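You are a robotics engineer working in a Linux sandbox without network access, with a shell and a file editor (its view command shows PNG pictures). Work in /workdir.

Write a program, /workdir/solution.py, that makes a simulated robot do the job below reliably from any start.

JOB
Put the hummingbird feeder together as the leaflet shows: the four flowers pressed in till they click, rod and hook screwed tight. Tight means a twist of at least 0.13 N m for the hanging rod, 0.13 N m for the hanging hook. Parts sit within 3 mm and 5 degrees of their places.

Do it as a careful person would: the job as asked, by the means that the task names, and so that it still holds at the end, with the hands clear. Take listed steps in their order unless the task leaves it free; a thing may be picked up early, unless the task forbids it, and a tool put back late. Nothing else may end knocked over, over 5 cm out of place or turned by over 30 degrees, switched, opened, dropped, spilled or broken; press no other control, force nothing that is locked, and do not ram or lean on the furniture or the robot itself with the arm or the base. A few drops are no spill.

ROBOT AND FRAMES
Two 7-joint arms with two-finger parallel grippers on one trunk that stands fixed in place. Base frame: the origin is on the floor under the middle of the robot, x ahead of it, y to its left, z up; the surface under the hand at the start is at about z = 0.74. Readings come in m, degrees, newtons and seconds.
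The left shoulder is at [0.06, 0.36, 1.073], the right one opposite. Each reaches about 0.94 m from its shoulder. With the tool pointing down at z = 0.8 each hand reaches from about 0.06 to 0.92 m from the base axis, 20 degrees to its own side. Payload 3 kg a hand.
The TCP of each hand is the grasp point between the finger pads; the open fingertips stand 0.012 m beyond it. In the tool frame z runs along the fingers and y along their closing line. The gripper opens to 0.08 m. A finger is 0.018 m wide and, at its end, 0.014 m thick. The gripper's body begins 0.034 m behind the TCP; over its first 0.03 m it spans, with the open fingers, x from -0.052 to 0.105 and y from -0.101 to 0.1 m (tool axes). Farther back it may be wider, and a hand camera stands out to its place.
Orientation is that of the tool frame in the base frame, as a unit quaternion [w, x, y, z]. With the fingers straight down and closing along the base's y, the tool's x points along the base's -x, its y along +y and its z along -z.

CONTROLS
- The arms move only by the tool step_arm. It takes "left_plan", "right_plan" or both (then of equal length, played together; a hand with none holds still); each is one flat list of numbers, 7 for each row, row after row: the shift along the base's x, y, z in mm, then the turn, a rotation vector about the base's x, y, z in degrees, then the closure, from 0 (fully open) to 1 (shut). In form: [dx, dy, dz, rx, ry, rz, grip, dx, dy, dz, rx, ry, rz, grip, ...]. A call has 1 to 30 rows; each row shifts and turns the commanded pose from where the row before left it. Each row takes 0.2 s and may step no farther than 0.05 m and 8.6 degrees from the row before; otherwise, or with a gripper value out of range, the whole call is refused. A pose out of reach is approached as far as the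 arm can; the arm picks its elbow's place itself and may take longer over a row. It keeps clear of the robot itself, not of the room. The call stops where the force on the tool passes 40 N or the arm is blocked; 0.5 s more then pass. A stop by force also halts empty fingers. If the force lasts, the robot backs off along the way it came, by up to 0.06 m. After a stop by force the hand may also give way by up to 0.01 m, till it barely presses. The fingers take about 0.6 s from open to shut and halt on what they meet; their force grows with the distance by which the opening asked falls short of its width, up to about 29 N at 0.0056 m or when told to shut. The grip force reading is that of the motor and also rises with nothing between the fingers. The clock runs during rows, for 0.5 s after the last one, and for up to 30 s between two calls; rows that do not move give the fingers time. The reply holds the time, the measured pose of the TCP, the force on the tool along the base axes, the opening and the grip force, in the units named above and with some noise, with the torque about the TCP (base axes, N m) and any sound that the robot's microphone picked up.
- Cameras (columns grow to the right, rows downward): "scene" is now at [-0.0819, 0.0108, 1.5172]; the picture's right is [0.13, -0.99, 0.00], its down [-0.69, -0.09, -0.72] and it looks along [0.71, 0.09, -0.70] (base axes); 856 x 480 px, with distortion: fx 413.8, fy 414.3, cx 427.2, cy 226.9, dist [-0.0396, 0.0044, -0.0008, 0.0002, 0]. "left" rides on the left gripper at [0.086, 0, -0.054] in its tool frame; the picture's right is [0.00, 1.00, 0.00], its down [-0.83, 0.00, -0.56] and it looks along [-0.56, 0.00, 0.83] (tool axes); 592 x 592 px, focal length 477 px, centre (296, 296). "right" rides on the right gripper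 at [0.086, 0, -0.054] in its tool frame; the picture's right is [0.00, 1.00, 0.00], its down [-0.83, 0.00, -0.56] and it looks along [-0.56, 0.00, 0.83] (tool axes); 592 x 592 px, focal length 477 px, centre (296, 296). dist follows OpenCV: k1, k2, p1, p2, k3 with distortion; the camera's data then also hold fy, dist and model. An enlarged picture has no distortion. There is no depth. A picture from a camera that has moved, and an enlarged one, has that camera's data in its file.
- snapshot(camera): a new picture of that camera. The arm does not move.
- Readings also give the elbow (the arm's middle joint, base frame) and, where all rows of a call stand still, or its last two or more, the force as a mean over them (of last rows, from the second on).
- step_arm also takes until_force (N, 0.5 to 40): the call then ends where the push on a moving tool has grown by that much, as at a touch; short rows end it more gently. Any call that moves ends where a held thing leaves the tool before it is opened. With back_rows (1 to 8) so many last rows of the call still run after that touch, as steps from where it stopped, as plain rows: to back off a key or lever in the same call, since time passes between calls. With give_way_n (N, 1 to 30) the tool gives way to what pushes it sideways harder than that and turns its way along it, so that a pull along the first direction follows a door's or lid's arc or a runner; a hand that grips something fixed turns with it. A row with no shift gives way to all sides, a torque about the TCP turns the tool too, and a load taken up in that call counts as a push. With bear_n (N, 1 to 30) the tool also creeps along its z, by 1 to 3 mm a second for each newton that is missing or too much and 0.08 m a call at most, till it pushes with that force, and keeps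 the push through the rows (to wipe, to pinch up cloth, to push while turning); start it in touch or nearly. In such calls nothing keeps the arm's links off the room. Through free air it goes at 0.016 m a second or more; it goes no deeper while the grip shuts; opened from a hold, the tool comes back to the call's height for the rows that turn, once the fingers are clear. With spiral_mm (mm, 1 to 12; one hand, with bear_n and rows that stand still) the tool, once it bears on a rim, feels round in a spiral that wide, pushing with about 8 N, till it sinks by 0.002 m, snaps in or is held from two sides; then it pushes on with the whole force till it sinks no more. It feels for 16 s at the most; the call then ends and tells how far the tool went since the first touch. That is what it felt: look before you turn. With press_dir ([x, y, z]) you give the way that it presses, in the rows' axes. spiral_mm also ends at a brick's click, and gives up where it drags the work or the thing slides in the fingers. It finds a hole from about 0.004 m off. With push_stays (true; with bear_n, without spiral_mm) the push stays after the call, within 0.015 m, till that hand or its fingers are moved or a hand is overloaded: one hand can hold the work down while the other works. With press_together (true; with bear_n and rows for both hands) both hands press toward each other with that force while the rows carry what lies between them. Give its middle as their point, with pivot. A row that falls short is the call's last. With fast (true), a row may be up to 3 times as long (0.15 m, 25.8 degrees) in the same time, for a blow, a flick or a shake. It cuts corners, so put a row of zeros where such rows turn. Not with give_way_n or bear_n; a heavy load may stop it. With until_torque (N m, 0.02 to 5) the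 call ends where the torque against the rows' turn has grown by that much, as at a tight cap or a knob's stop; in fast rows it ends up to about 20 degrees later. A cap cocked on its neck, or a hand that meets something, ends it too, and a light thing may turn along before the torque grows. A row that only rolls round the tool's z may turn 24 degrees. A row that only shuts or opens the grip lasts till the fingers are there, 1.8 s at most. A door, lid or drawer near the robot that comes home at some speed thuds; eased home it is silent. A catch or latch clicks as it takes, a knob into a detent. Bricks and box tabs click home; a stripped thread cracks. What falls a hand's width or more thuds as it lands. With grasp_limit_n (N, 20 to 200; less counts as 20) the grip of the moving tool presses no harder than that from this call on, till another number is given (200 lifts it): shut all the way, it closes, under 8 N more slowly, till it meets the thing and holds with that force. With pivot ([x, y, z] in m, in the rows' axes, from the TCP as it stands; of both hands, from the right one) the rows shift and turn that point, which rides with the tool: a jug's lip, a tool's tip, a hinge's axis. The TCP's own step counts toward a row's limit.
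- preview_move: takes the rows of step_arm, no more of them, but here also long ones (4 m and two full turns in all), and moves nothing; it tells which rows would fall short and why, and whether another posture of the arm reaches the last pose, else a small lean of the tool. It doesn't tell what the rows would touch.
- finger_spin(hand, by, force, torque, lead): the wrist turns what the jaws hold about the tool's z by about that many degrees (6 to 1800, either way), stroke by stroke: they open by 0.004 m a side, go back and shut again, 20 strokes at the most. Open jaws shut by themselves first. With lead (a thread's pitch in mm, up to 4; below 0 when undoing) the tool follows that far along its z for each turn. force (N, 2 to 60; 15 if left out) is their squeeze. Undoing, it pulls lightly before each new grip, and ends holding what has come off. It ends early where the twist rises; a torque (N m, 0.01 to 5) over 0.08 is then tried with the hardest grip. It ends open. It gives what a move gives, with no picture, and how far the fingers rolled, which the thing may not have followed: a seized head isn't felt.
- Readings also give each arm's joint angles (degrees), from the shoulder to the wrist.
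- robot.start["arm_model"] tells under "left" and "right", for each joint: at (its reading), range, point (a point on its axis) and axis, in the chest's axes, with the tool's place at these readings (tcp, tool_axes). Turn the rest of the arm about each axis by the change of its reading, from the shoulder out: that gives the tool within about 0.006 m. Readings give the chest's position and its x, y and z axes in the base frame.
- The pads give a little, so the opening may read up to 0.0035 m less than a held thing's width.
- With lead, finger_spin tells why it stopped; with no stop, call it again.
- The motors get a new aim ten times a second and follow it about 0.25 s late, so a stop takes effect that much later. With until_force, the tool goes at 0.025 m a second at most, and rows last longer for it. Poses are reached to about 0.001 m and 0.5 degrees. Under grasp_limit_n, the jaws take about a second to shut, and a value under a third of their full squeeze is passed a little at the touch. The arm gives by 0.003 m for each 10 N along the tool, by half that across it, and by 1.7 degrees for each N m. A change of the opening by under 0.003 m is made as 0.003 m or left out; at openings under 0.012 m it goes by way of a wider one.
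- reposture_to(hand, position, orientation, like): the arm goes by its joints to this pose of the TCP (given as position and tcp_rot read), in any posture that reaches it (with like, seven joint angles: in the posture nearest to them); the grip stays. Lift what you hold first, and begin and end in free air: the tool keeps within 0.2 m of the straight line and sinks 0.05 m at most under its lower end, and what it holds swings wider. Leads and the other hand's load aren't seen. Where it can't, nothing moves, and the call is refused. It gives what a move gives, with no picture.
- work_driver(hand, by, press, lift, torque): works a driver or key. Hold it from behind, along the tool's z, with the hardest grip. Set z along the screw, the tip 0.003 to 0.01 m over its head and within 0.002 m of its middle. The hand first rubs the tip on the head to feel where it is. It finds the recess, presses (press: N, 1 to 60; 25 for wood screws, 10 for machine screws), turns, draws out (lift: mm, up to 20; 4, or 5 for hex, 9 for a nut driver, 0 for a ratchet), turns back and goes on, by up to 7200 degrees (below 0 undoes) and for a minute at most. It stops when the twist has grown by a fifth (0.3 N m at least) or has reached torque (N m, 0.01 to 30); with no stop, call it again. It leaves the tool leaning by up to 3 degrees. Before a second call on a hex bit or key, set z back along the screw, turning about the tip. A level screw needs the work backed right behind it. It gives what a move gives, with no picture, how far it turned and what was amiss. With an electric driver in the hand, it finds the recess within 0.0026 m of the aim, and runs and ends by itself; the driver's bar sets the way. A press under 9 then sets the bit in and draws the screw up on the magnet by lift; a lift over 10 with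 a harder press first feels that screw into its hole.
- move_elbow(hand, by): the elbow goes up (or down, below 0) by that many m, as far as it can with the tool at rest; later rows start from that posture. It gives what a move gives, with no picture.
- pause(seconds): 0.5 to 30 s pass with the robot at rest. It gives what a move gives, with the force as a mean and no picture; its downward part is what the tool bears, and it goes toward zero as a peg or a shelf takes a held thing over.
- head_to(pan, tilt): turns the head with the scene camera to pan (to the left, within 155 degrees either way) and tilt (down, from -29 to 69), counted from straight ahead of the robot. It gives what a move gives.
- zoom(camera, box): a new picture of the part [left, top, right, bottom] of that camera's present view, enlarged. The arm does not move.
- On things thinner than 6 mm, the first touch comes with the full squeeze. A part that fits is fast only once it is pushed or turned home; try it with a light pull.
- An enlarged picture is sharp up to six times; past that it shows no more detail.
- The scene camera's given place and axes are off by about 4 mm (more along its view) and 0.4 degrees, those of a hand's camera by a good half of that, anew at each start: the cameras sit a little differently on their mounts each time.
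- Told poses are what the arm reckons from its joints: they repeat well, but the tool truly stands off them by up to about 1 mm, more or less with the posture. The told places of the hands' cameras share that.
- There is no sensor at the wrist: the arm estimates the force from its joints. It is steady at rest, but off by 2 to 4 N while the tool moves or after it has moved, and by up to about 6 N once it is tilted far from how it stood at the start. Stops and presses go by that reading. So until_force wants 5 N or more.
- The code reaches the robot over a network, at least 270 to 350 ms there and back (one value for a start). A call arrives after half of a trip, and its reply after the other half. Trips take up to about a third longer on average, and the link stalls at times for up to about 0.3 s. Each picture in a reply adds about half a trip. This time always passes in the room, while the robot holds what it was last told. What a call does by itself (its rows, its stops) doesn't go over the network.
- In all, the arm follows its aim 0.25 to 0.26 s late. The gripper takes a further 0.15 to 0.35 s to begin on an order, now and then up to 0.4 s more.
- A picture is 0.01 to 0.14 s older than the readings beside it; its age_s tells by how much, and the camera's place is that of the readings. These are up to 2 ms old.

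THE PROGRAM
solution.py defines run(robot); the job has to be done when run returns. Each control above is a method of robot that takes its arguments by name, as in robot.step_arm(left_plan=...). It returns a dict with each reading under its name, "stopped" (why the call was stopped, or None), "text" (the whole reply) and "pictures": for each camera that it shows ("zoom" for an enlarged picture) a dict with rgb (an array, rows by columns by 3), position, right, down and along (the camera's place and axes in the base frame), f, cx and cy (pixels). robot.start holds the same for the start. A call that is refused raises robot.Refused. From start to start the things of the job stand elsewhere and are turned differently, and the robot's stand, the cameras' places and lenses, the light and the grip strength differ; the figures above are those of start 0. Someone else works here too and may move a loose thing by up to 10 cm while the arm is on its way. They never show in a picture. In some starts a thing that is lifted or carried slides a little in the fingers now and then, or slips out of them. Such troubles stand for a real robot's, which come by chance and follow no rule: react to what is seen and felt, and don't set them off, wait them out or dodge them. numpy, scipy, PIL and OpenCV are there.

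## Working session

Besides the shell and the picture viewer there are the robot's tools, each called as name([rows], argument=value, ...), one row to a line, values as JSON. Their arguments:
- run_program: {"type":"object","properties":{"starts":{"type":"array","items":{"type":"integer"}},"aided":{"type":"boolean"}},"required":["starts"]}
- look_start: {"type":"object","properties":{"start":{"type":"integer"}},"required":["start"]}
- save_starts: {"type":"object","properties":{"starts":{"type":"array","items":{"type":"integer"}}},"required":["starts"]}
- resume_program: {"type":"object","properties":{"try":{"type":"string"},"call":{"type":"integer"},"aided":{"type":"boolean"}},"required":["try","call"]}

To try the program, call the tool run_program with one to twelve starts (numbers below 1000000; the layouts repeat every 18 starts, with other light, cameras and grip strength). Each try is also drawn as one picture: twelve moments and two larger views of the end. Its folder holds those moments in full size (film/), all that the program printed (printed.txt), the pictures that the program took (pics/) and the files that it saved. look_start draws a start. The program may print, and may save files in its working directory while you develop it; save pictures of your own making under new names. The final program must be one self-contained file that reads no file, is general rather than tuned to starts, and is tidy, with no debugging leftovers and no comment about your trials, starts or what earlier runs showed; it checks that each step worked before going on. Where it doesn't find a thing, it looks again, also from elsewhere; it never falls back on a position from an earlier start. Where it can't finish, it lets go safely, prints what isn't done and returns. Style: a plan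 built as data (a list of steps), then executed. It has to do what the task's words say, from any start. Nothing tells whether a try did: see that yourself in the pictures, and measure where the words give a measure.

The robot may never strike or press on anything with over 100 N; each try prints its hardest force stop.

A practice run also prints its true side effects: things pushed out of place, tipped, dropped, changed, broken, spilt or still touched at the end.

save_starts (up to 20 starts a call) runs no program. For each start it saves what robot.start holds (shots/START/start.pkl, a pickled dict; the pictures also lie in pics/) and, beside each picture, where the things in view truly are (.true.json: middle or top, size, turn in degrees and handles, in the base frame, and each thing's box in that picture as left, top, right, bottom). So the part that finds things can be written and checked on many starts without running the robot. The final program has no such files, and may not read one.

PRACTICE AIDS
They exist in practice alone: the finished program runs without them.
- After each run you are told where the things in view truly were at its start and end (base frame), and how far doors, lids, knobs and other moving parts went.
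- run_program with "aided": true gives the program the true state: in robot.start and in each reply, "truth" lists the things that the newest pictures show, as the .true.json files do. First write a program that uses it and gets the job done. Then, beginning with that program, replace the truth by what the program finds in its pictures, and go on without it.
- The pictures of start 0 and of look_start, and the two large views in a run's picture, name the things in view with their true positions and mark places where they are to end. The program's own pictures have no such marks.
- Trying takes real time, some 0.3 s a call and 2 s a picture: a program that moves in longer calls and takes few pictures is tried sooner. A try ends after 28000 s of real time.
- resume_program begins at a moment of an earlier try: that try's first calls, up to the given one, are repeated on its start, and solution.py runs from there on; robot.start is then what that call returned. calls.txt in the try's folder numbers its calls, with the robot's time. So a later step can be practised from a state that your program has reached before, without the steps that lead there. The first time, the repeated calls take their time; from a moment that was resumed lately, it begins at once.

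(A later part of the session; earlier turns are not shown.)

View /workdir/v.png

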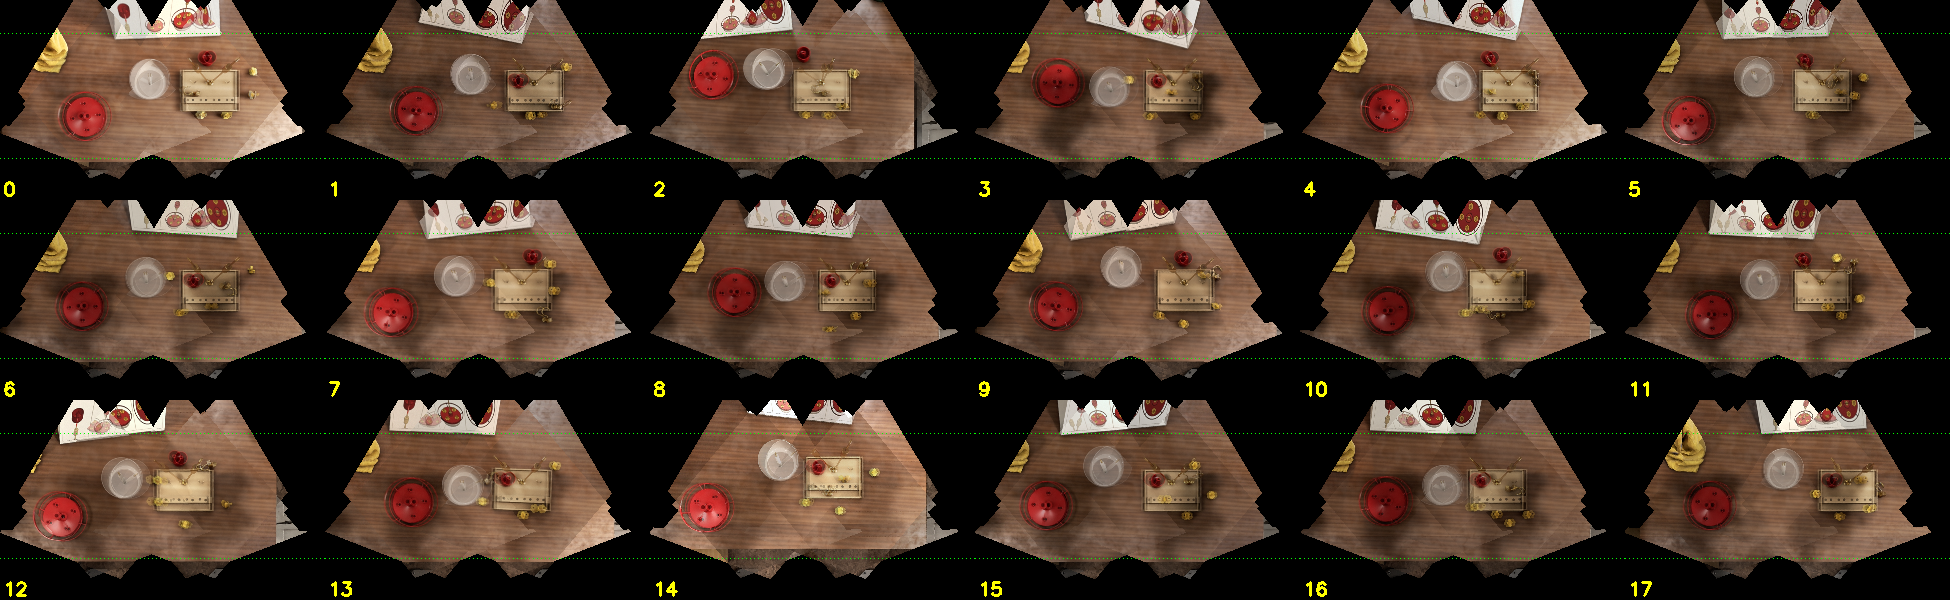

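```bash
cd /workdir; ls dev; cat dev/mk.sh; cat dev/p1_basics.py dev/p2_shapes.py
```

```text
M.pkl
M2.pkl
ML.pkl
base.py
col.pkl
dimfit.py
dims.py
dims2.py
dims3.py
dv.py
feat.py
kin.py
mk.sh
mont.py
mounts.pkl
p1_basics.py
p2_shapes.py
p3_vision.py
p4_arm.py
p5_hand.py
rect.py
t.py
t2.py
t_survey.py
world0.pkl
world1.pkl
world10.pkl
world11.pkl
world12.pkl
world13.pkl
world14.pkl
world15.pkl
world16.pkl
world17.pkl
world2.pkl
world3.pkl
world4.pkl
world5.pkl
world6.pkl
world7.pkl
world8.pkl
world9.pkl
x1.py
x10.py
x11.py
x12.py
x13.py
x14.py
x15.py
x2.py
x3.py
x4.py
x5.py
x6.py
x7.py
x8.py
x9.py
x_common.py
#!/bin/bash
cd /workdir; cat dev/p[1-5]_*.py dev/x_common.py "$@" > solution.py; python3 -m py_compile solution.py
"""Assembles the hummingbird feeder: dish, cover, four flowers, rod, ant moat, hook."""
import copy
from collections import namedtuple
from functools import cached_property

import cv2
import numpy as np
from scipy import ndimage
from scipy.spatial import ConvexHull
from scipy.spatial.transform import Rotation as Rot

MM = 0.001
TABLE = 0.74
HANDS = ("left", "right")
X, Y, UP = np.eye(3)
DOWN = np.diag([-1., 1., -1.])


class Trouble(Exception):
    """A step did not work out."""


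# ---------------------------------------------------------------- poses

def unit(v):
    return v / (np.linalg.norm(v, axis=-1, keepdims=True) + 1e-12)


def norm(v):
    return np.linalg.norm(v, axis=-1)


def turn(axis, degrees):
    return Rot.from_rotvec(np.multiply.outer(np.radians(degrees), axis)).as_matrix()


def angle(a, b):
    return np.degrees(np.arccos(np.clip(np.sum(unit(a) * unit(b), -1), -1, 1)))


def swing(a, b):
    """The shortest turn that brings direction a onto b."""
    axis = np.cross(a, b)
    return turn(unit(axis if norm(axis) > 1e-9 else np.cross(a, [.6, .8, .01])), angle(a, b))


def pose(p=(0, 0, 0), R=np.eye(3)):
    p, R = np.asarray(p, float), np.asarray(R, float)
    T = np.zeros(np.broadcast_shapes(p.shape[:-1], R.shape[:-2]) + (4, 4))
    T[..., :3, :3], T[..., :3, 3], T[..., 3, 3] = R, p, 1
    return T


def place(T):
    return T[..., :3, 3]


def axes(T):
    return T[..., :3, :3]


def axis(T):
    return T[..., :3, 2]


def inverse(T):
    return np.linalg.inv(T)


def carry(T, points):
    """Points given in the frame T, in the frame that T is given in."""
    points = np.asarray(points, float)
    if points.ndim == 1:
        return axes(T) @ points + place(T)
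    return points @ np.swapaxes(axes(T), -1, -2) + place(T)[..., None, :]


def shifted(T, by):
    return pose(place(T) + by, axes(T))


def turned(T, R, about):
    return pose(about + (R @ (place(T) - about)[..., None])[..., 0], R @ axes(T))


def difference(a, b):
    """The shift (m) and the turn (rotation vector, degrees) from pose a to pose b."""
    return place(b) - place(a), Rot.from_matrix(axes(b) @ axes(a).T).as_rotvec(degrees=True)


def skew(v):
    v = np.asarray(v, float)
    k = np.zeros(v.shape[:-1] + (3, 3))
    k[..., 0, 1], k[..., 0, 2], k[..., 1, 2] = -v[..., 2], v[..., 1], -v[..., 0]
    return k - np.swapaxes(k, -1, -2)


# ---------------------------------------------------------------- the parts, in mm, each standing on its own z axis

def circle(radius, z, centre=(0, 0), n=32):
    a = np.linspace(0, 2 * np.pi, n, endpoint=False)
    return np.c_[centre[0] + radius * np.cos(a), centre[1] + radius * np.sin(a), np.full(n, float(z))]


def lathe(*profile, centre=(0, 0), n=32):
    """A convex body of revolution from (radius, height) pairs."""
    return np.vstack([circle(r, z, centre, n) for r, z in profile])


def block(x, y, z):
    return np.array([(a, b, c) for a in x for b in y for c in z], float)


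def wire(path, radius):
    """Convex pieces of a round wire along a path."""
    path = np.asarray(path, float)
    along = unit(np.gradient(path, axis=0))
    rings = [p + circle(radius, 0, n=10) @ swing(UP, t).T for p, t in zip(path, along)]
    return [np.vstack(pair) for pair in zip(rings, rings[1:])]


def around(points, count):
    return [np.asarray(points, float) @ turn(UP, a).T for a in np.arange(count) * 360 / count]


def hole(radius, z, centre=(0, 0), feature="dark"):
    """The rim of a hole as a mark: points, outward directions, the way they face, feature."""
    return circle(radius, z, centre, 40), circle(1, 0, n=40), UP, feature


def line(start, end, outward, feature):
    return np.linspace(start, end, 24), np.tile(outward, (24, 1)), None, feature


def skin(piece, density):
    """Points strewn over the surface of a convex piece, `density` to the square metre."""
    faces = piece[ConvexHull(piece).simplices]
    areas = norm(np.cross(faces[:, 1] - faces[:, 0], faces[:, 2] - faces[:, 0])) / 2
    chance = np.random.default_rng(0)
    picked = chance.choice(len(faces), int(areas.sum() * density) + 1, p=areas / areas.sum())
    return np.einsum("nk,nkj->nj", chance.dirichlet((1, 1, 1), len(picked)), faces[picked])


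def thinned(points, spacing):
    return points[np.unique(np.round(points / spacing), axis=0, return_index=True)[1]]


class Shape:
    """Convex pieces that make up the outline, plus marks: further edges at which a feature drops.

    `repeat` is the turn about its axis after which it looks the same (0: any).
    """

    def __init__(self, name, colour, repeat, pieces, marks=()):
        self.name, self.colour, self.repeat = name, colour, repeat
        self.pieces = [np.asarray(p, float) * MM for p in pieces]
        self.marks = [(points * MM, *rest) for points, *rest in marks]
        self.corners = np.vstack(self.pieces or [mark[0] for mark in self.marks])
        self.height = self.corners[:, 2].max()
        self.middle = UP * self.height / 2
        self.radius = norm(self.corners - self.middle).max()

    @cached_property
    def cloud(self):
        return thinned(np.vstack([self.corners, *(skin(piece, 1e6) for piece in self.pieces)]), 2 * MM)


def flower_shape():
    petal = np.vstack([circle(7.9, 12.8, (8.7, 0), 20), circle(2, 11, (6, 0), 8)])
    return Shape("flower", "yellow", 60, [lathe((8, 8.7), (8, 21.7), (6.7, 23)),
                                          lathe((3.55, 0), (4.4, 1.5), (4.4, 8.7)), *around(petal, 6)], [hole(3, 23)])


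def rod_shape():
    return Shape("rod", "yellow", 0, [lathe((10.85, 0), (10.85, 2.7), (6.4, 5.6)), lathe((6.4, 5.6), (6.4, 14.5), (2.7, 19)),
                                      lathe((2.7, 19), (2.7, 127.8), (2, 129)),
                                      lathe((9.3, 75.9), (10.3, 76.9), (10.3, 93.1), (9.3, 94.1))])


def hook_shape():
    a = np.radians(np.linspace(-49, 172, 11))
    loop = np.c_[15 * np.cos(a), 0 * a, 43 + 15 * np.sin(a)]
    path = [(0, 0, 18), (0, 0, 24), *loop, (loop[-1, 0], 0, 40.4)]
    return Shape("hook", "yellow", 360, [lathe((9.9, 0), (10.9, 1), (10.9, 13), (9.9, 14), (2.5, 18)), *wire(path, 2)])


def moat_shape():
    return Shape("moat", "red", 0, [lathe((21.2, 0), (23.65, 2.15), (25.15, 21), n=48), lathe((6.5, 0), (6.5, 24))],
                 [hole(3.5, 24), hole(22.85, 21)])


def cover_shape():
    perch = circle(93, 17, n=48)
    spokes = around(wire([(74, 0, 7.1), (93, 0, 17)], 1.8)[0] @ turn(UP, 45).T, 4)
    return Shape("cover", "red", 90, [lathe((78, 0), (78, 7.5), (14.5, 14), n=64), lathe((14.5, 12), (14.5, 23), (13.5, 24)),
                                      *wire(np.vstack([perch, perch[:1]]), 2.45), *spokes],
                 [hole(4.55, 10.1, centre, "dull") for centre in around((51.9, 0, 0), 4)])


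def dish_shape():
    return Shape("dish", "pale", 0, [lathe((55, 0), (71, 14), (74.1, 34), n=64), lathe((6.75, 0), (6.75, 52), (4.75, 54)),
                                     lathe((2.9, 54), (2.9, 64))])


def board_shape():
    rims = [*around(block((-110, 110), (75, 80), (0, 14)), 2), *around(block((105, 110), (-80, 80), (0, 14)), 2)]
    pins = [lathe((2.3, 8), (2.3, top), centre=(x, 32), n=8) for x, top in ((-62, 26), (0, 20), (68, 20))]
    return Shape("board", "wood", 360, [block((-110, 110), (-80, 80), (0, 8)), *rims, block((-100, 100), (-50, -26), (8, 21)), *pins],
                 [hole(4.8, 21, (x, -38)) for x in (-75, -25, 25, 75)])


def pads_shape(opening):
    marks = []
    for side in (-1, 1):
        def at(x, y, z):
            return x, side * (opening / MM / 2 + y), z
        marks += [line(at(7.5, 2, 10.5), at(7.5, 8, 10.5), UP, "pad"), line(at(-9, 2, -5.1), at(-9, 6, -5.1), -X, "pad"),
                  line(at(8.6, 9.3, -4), at(8.6, 9.3, 8), side * Y, "dark"),
                  line(at(7, 8.25, -5.1), at(-7, 8.25, -5.1), side * Y, "dark")]
    return Shape("pads", None, 360, [], marks)


FLOWER, ROD, HOOK, MOAT = flower_shape(), rod_shape(), hook_shape(), moat_shape()
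COVER, DISH, BOARD = cover_shape(), dish_shape(), board_shape()
```

```bash
cd /workdir; cat dev/p3_vision.py
```

```text
# ---------------------------------------------------------------- pictures and model fitting

TABLE_HUE = np.array([1.37, 1, 0.75])


class View:
    """A picture, the pose of its camera (right, down, along) and what screens things from it."""

    def __init__(self, picture, camera, screens=(), balance=1.):
        self.camera, self.screens = camera, list(screens)
        self.rgb, self.f = picture["rgb"] * np.float32(balance), picture["f"]
        self.centre = np.array([picture["cx"], picture["cy"]]) - 0.5
        self.size = np.array(self.rgb.shape[1::-1])
        self.features, self.nearest, self.cell = {}, None, 1

    @property
    def eye(self):
        return place(self.camera)

    def moved(self, shift):
        view = copy.copy(self)
        view.camera = shifted(self.camera, shift)
        return view

    def depth(self, points):
        return (points - self.eye) @ axis(self.camera)

    def project(self, points):
        local = (points - self.eye) @ axes(self.camera)
        return self.centre + self.f * local[..., :2] / np.maximum(local[..., 2:], 0.01)

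    def inside(self, uv, margin=2):
        return np.all((uv >= margin) & (uv <= self.size - 1 - margin), -1)

    def among(self, things, colour, point):
        """This view with other things screening it: where they are in front, or anywhere if they have that colour."""
        view = copy.copy(self)
        view.cell = max(2., 2.5 * MM * self.f / max(self.depth(point), 0.03))
        view.nearest = np.full(np.int32(self.size // view.cell + 1), 9., np.float32)
        for thing in things:
            points = thing.cloud
            uv = self.project(points)
            keep = self.inside(uv, 0)
            depth = self.depth(points[keep]) * (thing.shape.colour != colour)
            np.minimum.at(view.nearest, tuple(np.int32(uv[keep] // view.cell).T), depth)
        return view

    def hidden(self, points, behind=9 * MM):
        """Which points lie outside the picture, behind another thing, or behind a box of a gripper."""
        uv = self.project(points)
        hidden = ~self.inside(uv, 3)
        if self.nearest is not None:
            cells = np.int32(np.clip(uv, 0, self.size - 1) // self.cell)
            hidden |= self.nearest[cells[:, 0], cells[:, 1]] < self.depth(points) - behind
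        for frame, half in self.screens:
            hidden |= blocked(self.eye, points, frame, half)
        return hidden

    def feature(self, name):
        """A picture in which the named colour is high; about 1 on a part and 0 on the table."""
        if name not in self.features:
            r, g, b = cv2.split(cv2.GaussianBlur(self.rgb, (0, 0), 1.5 if name == "wood" else 0.8))
            if name == "yellow":
                value = (np.minimum(r, g) - b) / np.sqrt(g + b + 30) / 2.5 - 0.8
            elif name == "red":
                value = (r - 2 * g + b) / np.sqrt(r + g + 30) / 5 - 0.25
            elif name == "wood":
                value = np.minimum(np.log((g + 6) ** 2 / (r + 6) / (b + 6)) / 0.15 + 0.3, 1.3)
            elif name == "pale":
                value = np.log((b + 10) / (r + 10)) / 0.4 + np.log(b + 10) / 1.5 - 1.6
            elif name == "pad":
                value = np.log(b + 10) - 1.7 * np.log(r + 10)
            elif name == "dull":
                value = -np.log(np.maximum(r - g, 0) + 15)
            else:
                value = -np.log(r + g + b + 15)
            self.features[name] = value
        return self.features[name]

    def sample(self, picture, uv):
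        uv = uv.astype(np.float32)
        return cv2.remap(picture, uv[..., 0], uv[..., 1], cv2.INTER_LINEAR, borderMode=cv2.BORDER_REPLICATE)

    def mask(self, colour, grown):
        """Where the picture has that colour, grown by so many pixels."""
        return cv2.dilate(np.uint8(self.feature(colour) > 0.33), disc(grown))


def disc(radius):
    return cv2.getStructuringElement(cv2.MORPH_ELLIPSE, (2 * int(round(radius)) + 1,) * 2)


def blocked(eye, points, frame, half):
    """Which lines of sight pass through a box."""
    start, way = carry(inverse(frame), eye), (points - eye) @ axes(frame)
    way[np.abs(way) < 1e-9] = 1e-9
    a, b = (-half - start) / way, (half - start) / way
    enter, leave = np.minimum(a, b).max(1), np.maximum(a, b).min(1)
    return (enter < leave) & (enter > 0) & (enter < 1)


def silhouette(shape, T, view):
    """The mask that a shape covers, and the hull of each piece (corners in space, corners in the picture)."""
    mask, hulls = np.zeros(view.size[::-1], np.uint8), []
    for piece in shape.pieces:
        points = carry(T, piece)
        uv = np.clip(view.project(points), -9000, 9000)
        order = cv2.convexHull(uv.astype(np.float32), returnPoints=False)[:, 0]
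        cv2.fillConvexPoly(mask, np.round(uv[order] * 16).astype(np.int32), 1, cv2.LINE_8, 4)
        hulls.append((points[order], uv[order]))
    return mask, hulls


def along_loop(points, uv, spacing):
    """Evenly spaced points of a closed convex line, with their outward normals in the picture."""
    steps = np.roll(uv, -1, 0) - uv
    lengths = norm(steps) + 1e-9
    ends = np.cumsum(lengths)
    at = np.arange(spacing / 2, ends[-1], max(spacing, ends[-1] / 600))
    i = np.searchsorted(ends, at)
    share = ((at - ends[i]) / lengths[i] + 1)[:, None]
    normals = unit(steps[i][:, ::-1] * [1, -1])
    normals *= np.sign(np.sum(normals * (uv[i] - uv.mean(0))))
    return points[i] + share * (np.roll(points, -1, 0) - points)[i], normals


def edges(shape, T, view):
    """The visible edges of a shape as (points, normals, feature)."""
    groups = []
    if shape.pieces:
        mask, hulls = silhouette(shape, T, view)
        spacing = np.clip(np.sqrt(mask.sum()) / 40, 2, 7)
        points, normals = map(np.vstack, zip(*(along_loop(*hull, spacing) for hull in hulls)))
        beyond = np.clip(np.round(view.project(points) + 2 * normals).astype(int), 0, view.size - 1)
        free = mask[beyond[:, 1], beyond[:, 0]] == 0
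        groups.append((points[free], normals[free], shape.colour))
    for points, outward, facing, feature in shape.marks:
        points = carry(T, points)
        if facing is None or unit(view.eye - points[0]) @ axes(T) @ facing > 0.3:
            uv = view.project(points)
            normals = unit(np.gradient(uv, axis=0)[:, ::-1] * [1, -1])
            out = view.project(points + outward @ axes(T).T * MM) - uv
            groups.append((points, normals * np.sign(np.sum(normals * out, 1, keepdims=True)), feature))
    for points, normals, feature in groups:
        keep = ~view.hidden(points)
        if keep.any():
            yield points[keep], normals[keep], feature


def find_edges(view, feature, uv, normals, reach):
    """How far along each normal the feature drops (pixels), and how clearly."""
    step = max(0.7, reach / 10)
    at = np.arange(-14, 15) * step
    values = view.sample(view.feature(feature), uv[:, None] + at[:, None] * normals[:, None])
    if feature in ("yellow", "red"):
        values = np.tanh(1.5 * (values - 0.4)) / 1.5
    kernel = np.array([.25, .4, .35, 0, -.35, -.4, -.25])
    drop = np.lib.stride_tricks.sliding_window_view(values, 7, axis=1) @ kernel
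    at = at[3:-3]
    best = np.argmax((drop * np.exp(-0.5 * (at / (9 * step)) ** 2))[:, 1:-1], 1) + 1
    rows = np.arange(len(uv))
    a, b, c = drop[rows, best - 1], drop[rows, best], drop[rows, best + 1]
    fraction = np.clip((a - c) / (2 * np.minimum(a - 2 * b + c, -1e-6)), -1, 1)
    return at[best] + fraction * step, np.clip((b - 0.06) / 0.2, 0, 1)


def match(shape, T, view, reach):
    """Edge points of the shape, the direction in space that each one measures, its miss (m), its clearness."""
    found = []
    for points, normals, feature in edges(shape, T, view):
        uv, scale = view.project(points), view.depth(points) / view.f
        offset, clear = find_edges(view, feature, uv, normals, reach / scale.mean())
        slope = np.sum(normals * (uv - view.centre), 1) / view.f
        found.append((points, np.c_[normals, -slope] @ axes(view.camera).T, offset * scale, clear))
    return [np.concatenate(column) for column in zip(*found)]


Fit = namedtuple("Fit", "pose score support views")
FREE = (10, 10, 10, 30, 30, 30)
STANDING = (10, 10, 0.1, 0.1, 0.1, 30)
FINE = (4, 3, 2, 1.5, 1, 0.7, 0.7)


def fit(shape, start, views, doubt=FREE, frame=np.eye(3), reaches=FINE, slack=1.):
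    """Refines a pose on the edges in the views. `doubt` (mm, degrees, along `frame`) ties it to the start.

    Each camera may be off by `slack` (mm); the views come back with that taken out.
    The score is the share of the visible outline that lies on a clear edge; the support is hits less misses.
    """
    T, n = start, len(views)
    basis = np.kron(np.eye(2), frame)
    tie = np.diag(np.r_[np.zeros(6), np.repeat(1 / (np.broadcast_to(slack, n) * MM + 1e-6) ** 2, 2)])
    tie[:6, :6] = basis @ np.diag(1 / np.r_[np.array(doubt[:3]) * MM, np.radians(doubt[3:])] ** 2) @ basis.T
    views, offsets = list(views), np.zeros(2 * n)
    for reach in np.array(reaches) * MM:
        middle = carry(T, shape.middle)
        back = np.r_[carry(start, shape.middle) - middle, np.radians(difference(T, start)[1]), -offsets]
        H, g, hits = tie.copy(), tie @ back, []
        for i, view in enumerate(views):
            found = match(shape, T, view, reach)
            if not found or len(found[0]) < 20:
                continue
            points, way, miss, clear = found
            pixel = view.depth(middle) / view.f
            weight = clear / (1 + (miss / max(0.35 * reach, pixel)) ** 2) ** 2
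            weight *= 40 / max(len(miss), 80) / max(0.15 * MM, 0.15 * reach, pixel) ** 2
            J = np.c_[way, np.cross(points - middle, way), np.zeros((len(way), 2 * n))]
            J[:, 6 + 2 * i:8 + 2 * i] = -way @ axes(view.camera)[:, :2]
            H += J.T @ (J * weight[:, None])
            g += J.T @ (miss * weight)
            hits.append(clear * (np.abs(miss) < max(0.5 * MM, 1.3 * pixel)))
        if not hits:
            return Fit(T, 0., -np.inf, views)
        step = np.linalg.solve(H, g)
        T = shifted(turned(T, Rot.from_rotvec(step[3:6]).as_matrix(), middle), step[:3])
        views = [view.moved(axes(view.camera)[:, :2] @ by) for view, by in zip(views, step[6:].reshape(n, 2))]
        offsets = offsets + step[6:]
    hits = np.concatenate(hits)
    return Fit(T, float(hits.mean()), float(np.sum(2 * hits - 1)), views)


def best_fit(shape, starts, views, *how, **options):
    return max((fit(shape, start, views, *how, **options) for start in starts), key=lambda found: found.support)


# ---------------------------------------------------------------- finding parts whose place is not known

def grid(*spans):
    return np.stack(np.meshgrid(*spans, indexing="ij"), -1)


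def flat_guesses(shape, views, centre):
    """Poses of a big part that stands on the table, from where its outline parts its colour from the rest."""
    step, plate = 3 * MM, shape.pieces[0]
    level = TABLE + plate[np.argmax(norm(plate[:, :2]) + 0.01 * plate[:, 2]), 2]
    spots = grid(np.arange(0.38, 1.05, step), centre[1] + np.arange(-0.42, 0.42, step), [level])[:, :, 0]
    picture = np.zeros(spots.shape[:2], np.float32)
    for view in views:
        values = view.sample(view.feature(shape.colour), view.project(spots))
        seen = ~view.hidden(spots.reshape(-1, 3)).reshape(values.shape)
        picture += seen * np.clip(values - np.median(values[seen]), 0, 1)
    best = (-np.inf, None, None)
    for yaw in np.arange(0, 180 if shape is BOARD else 1, 3):
        outline = cv2.convexHull(np.int32(np.round((plate @ turn(UP, yaw).T)[:, 1::-1] / step) + 55))
        mask = cv2.fillConvexPoly(np.zeros((111, 111), np.float32), outline, 1)
        inner, outer = mask - cv2.erode(mask, disc(6)), cv2.dilate(mask, disc(4)) - mask
        response = cv2.filter2D(picture, -1, inner / inner.sum() - outer / outer.sum(), borderType=cv2.BORDER_CONSTANT)
        if response.max() > best[0]:
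            best = response.max(), spots.reshape(-1, 3)[np.argmax(response)], yaw
    spins = {BOARD: (0, 180), COVER: range(0, 90, 10)}.get(shape, (0,))
    return [pose([*best[1][:2], TABLE], turn(UP, best[2] + spin)) for spin in spins]


def lumps(colour, views, centre, known):
    """Point sets in space that have the colour in all views and belong to no known thing; tall or big ones first."""
    spots = grid(np.arange(0.44, 0.97, 4 * MM), centre[1] + np.arange(-0.36, 0.36, 4 * MM), np.arange(TABLE + 2 * MM, 0.89, 4 * MM))
    full = np.ones(spots.shape[:3], bool)
    for view in views:
        mask = view.mask(colour, 2)
        for thing in known:
            if thing.shape.colour == colour:
                mask &= 1 - cv2.dilate(silhouette(thing.shape, thing.pose, view)[0], disc(5))
        uv = np.int32(np.clip(view.project(spots[full]) + 0.5, 0, view.size - 1))
        full[full] = (mask[uv[:, 1], uv[:, 0]] > 0) & view.inside(uv)
    labels = ndimage.label(full, np.ones((3, 3, 3)))[0]
    found = [spots[box][labels[box] == i + 1] for i, box in enumerate(ndimage.find_objects(labels))]
    found = [p for p in found if len(p) > 40 and p[:, 2].min() < TABLE + 0.07 and np.ptp(p, axis=0).max() < 0.19]
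    return sorted(found, key=lambda p: (np.ptp(p[:, 2]) < 0.1, p[:, 2].min() > TABLE + 0.02, -len(p)))


def orientations(shape):
    """Orientations that cover all the ways in which a shape may lie."""
    count = 1200 if shape is ROD else 400
    z = np.linspace(1, -1, count)
    ways = turn(UP, np.arange(count) * 137.508) @ turn(Y, np.degrees(np.arccos(z)))
    return (ways[:, None] @ turn(UP, np.arange(0, max(shape.repeat, 1), 30))).reshape(-1, 3, 3)


def loose_guesses(shape, views, point, play=0.0225, count=8):
    """The poses near a point in which the shape covers most of its colour and least else, and by how much."""
    cell, turns = 2.5 * MM, orientations(shape)
    half, slide = int(shape.radius / cell) + 1, int(play / cell)
    side, span = 2 * half + 1, np.arange(-half - slide, half + slide + 1) * cell
    points = thinned(shape.cloud - shape.middle, 2.2 * MM).astype(np.float32) / cell
    merit, frames, shifts = np.zeros(len(turns)), [], []
    for view in views:
        frame = (swing(axis(view.camera), point - view.eye) @ axes(view.camera))[:, :2]
        spots = point + grid(span, span) @ frame.T
        scale = view.f / view.depth(point)
        mask = cv2.blur(np.float32(view.mask(shape.colour, 1.1 * MM * scale)), (max(1, int(cell * scale)),) * 2)
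        evidence = 1.7 * view.sample(mask, view.project(spots)) - 0.7
        evidence[view.hidden(spots.reshape(-1, 3), 0.03).reshape(evidence.shape)] = 0
        windows = np.lib.stride_tricks.sliding_window_view(evidence, (side, side)).reshape(-1, side * side)
        cells = np.int32(points @ np.float32(np.swapaxes(turns, 1, 2) @ frame) + half + 0.5)
        covered = np.zeros((len(turns), side * side), np.float32)
        np.put_along_axis(covered, cells[..., 0] * side + cells[..., 1], 1, 1)
        merits = covered @ windows.T
        merit += merits.max(1)
        frames.append(frame.T)
        shifts.append((np.c_[np.divmod(merits.argmax(1), 2 * slide + 1)] - slide) * cell)
    frames, shifts = np.vstack(frames), np.hstack(shifts)
    offsets = shifts @ np.linalg.pinv(frames).T
    merit *= np.exp(-(norm(offsets @ frames.T - shifts) / (15 * MM)) ** 2)
    picked = []
    for i in np.argsort(-merit)[:300]:
        if len(picked) < count and all(angle(turns[i][:, 2], turns[j][:, 2]) > 15 or shape.repeat
                                       and angle(turns[i][:, 0], turns[j][:, 0]) > 20 for j in picked):
            picked.append(i)
    return merit.max(), [pose(point + offsets[i] - turns[i] @ shape.middle, turns[i]) for i in picked]


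def recognise(shapes, views, point):
    """The thing of one of these shapes that lies near the point, or None."""
    guesses = {shape: loose_guesses(shape, views, point) for shape in shapes}
    for shape in sorted(guesses, key=lambda s: -guesses[s][0]):
        rough = [fit(shape, T, views, reaches=(5, 4, 3, 2, 1.5, 1)) for T in guesses[shape][1]]
        starts = [found.pose for found in sorted(rough, key=lambda found: -found.support)[:2]]
        if shape is FLOWER:
            starts += [starts[0] @ pose(R=turn(UP, 30)), starts[0] @ pose(UP * 25.6 * MM, turn(X, 180))]
        if shape is MOAT:
            starts += [starts[0] @ pose(UP * 22 * MM, turn(X, 180))]
        found = best_fit(shape, starts, views)
        if found.score > 0.55:
            return Thing(shape, found.pose, found.score)


class Thing:
    def __init__(self, shape, T, score=1.):
        self.shape, self.pose, self.score = shape, T, score

    @property
    def cloud(self):
        return carry(self.pose, self.shape.cloud)

    @property
    def middle(self):
        return carry(self.pose, self.shape.middle)
```

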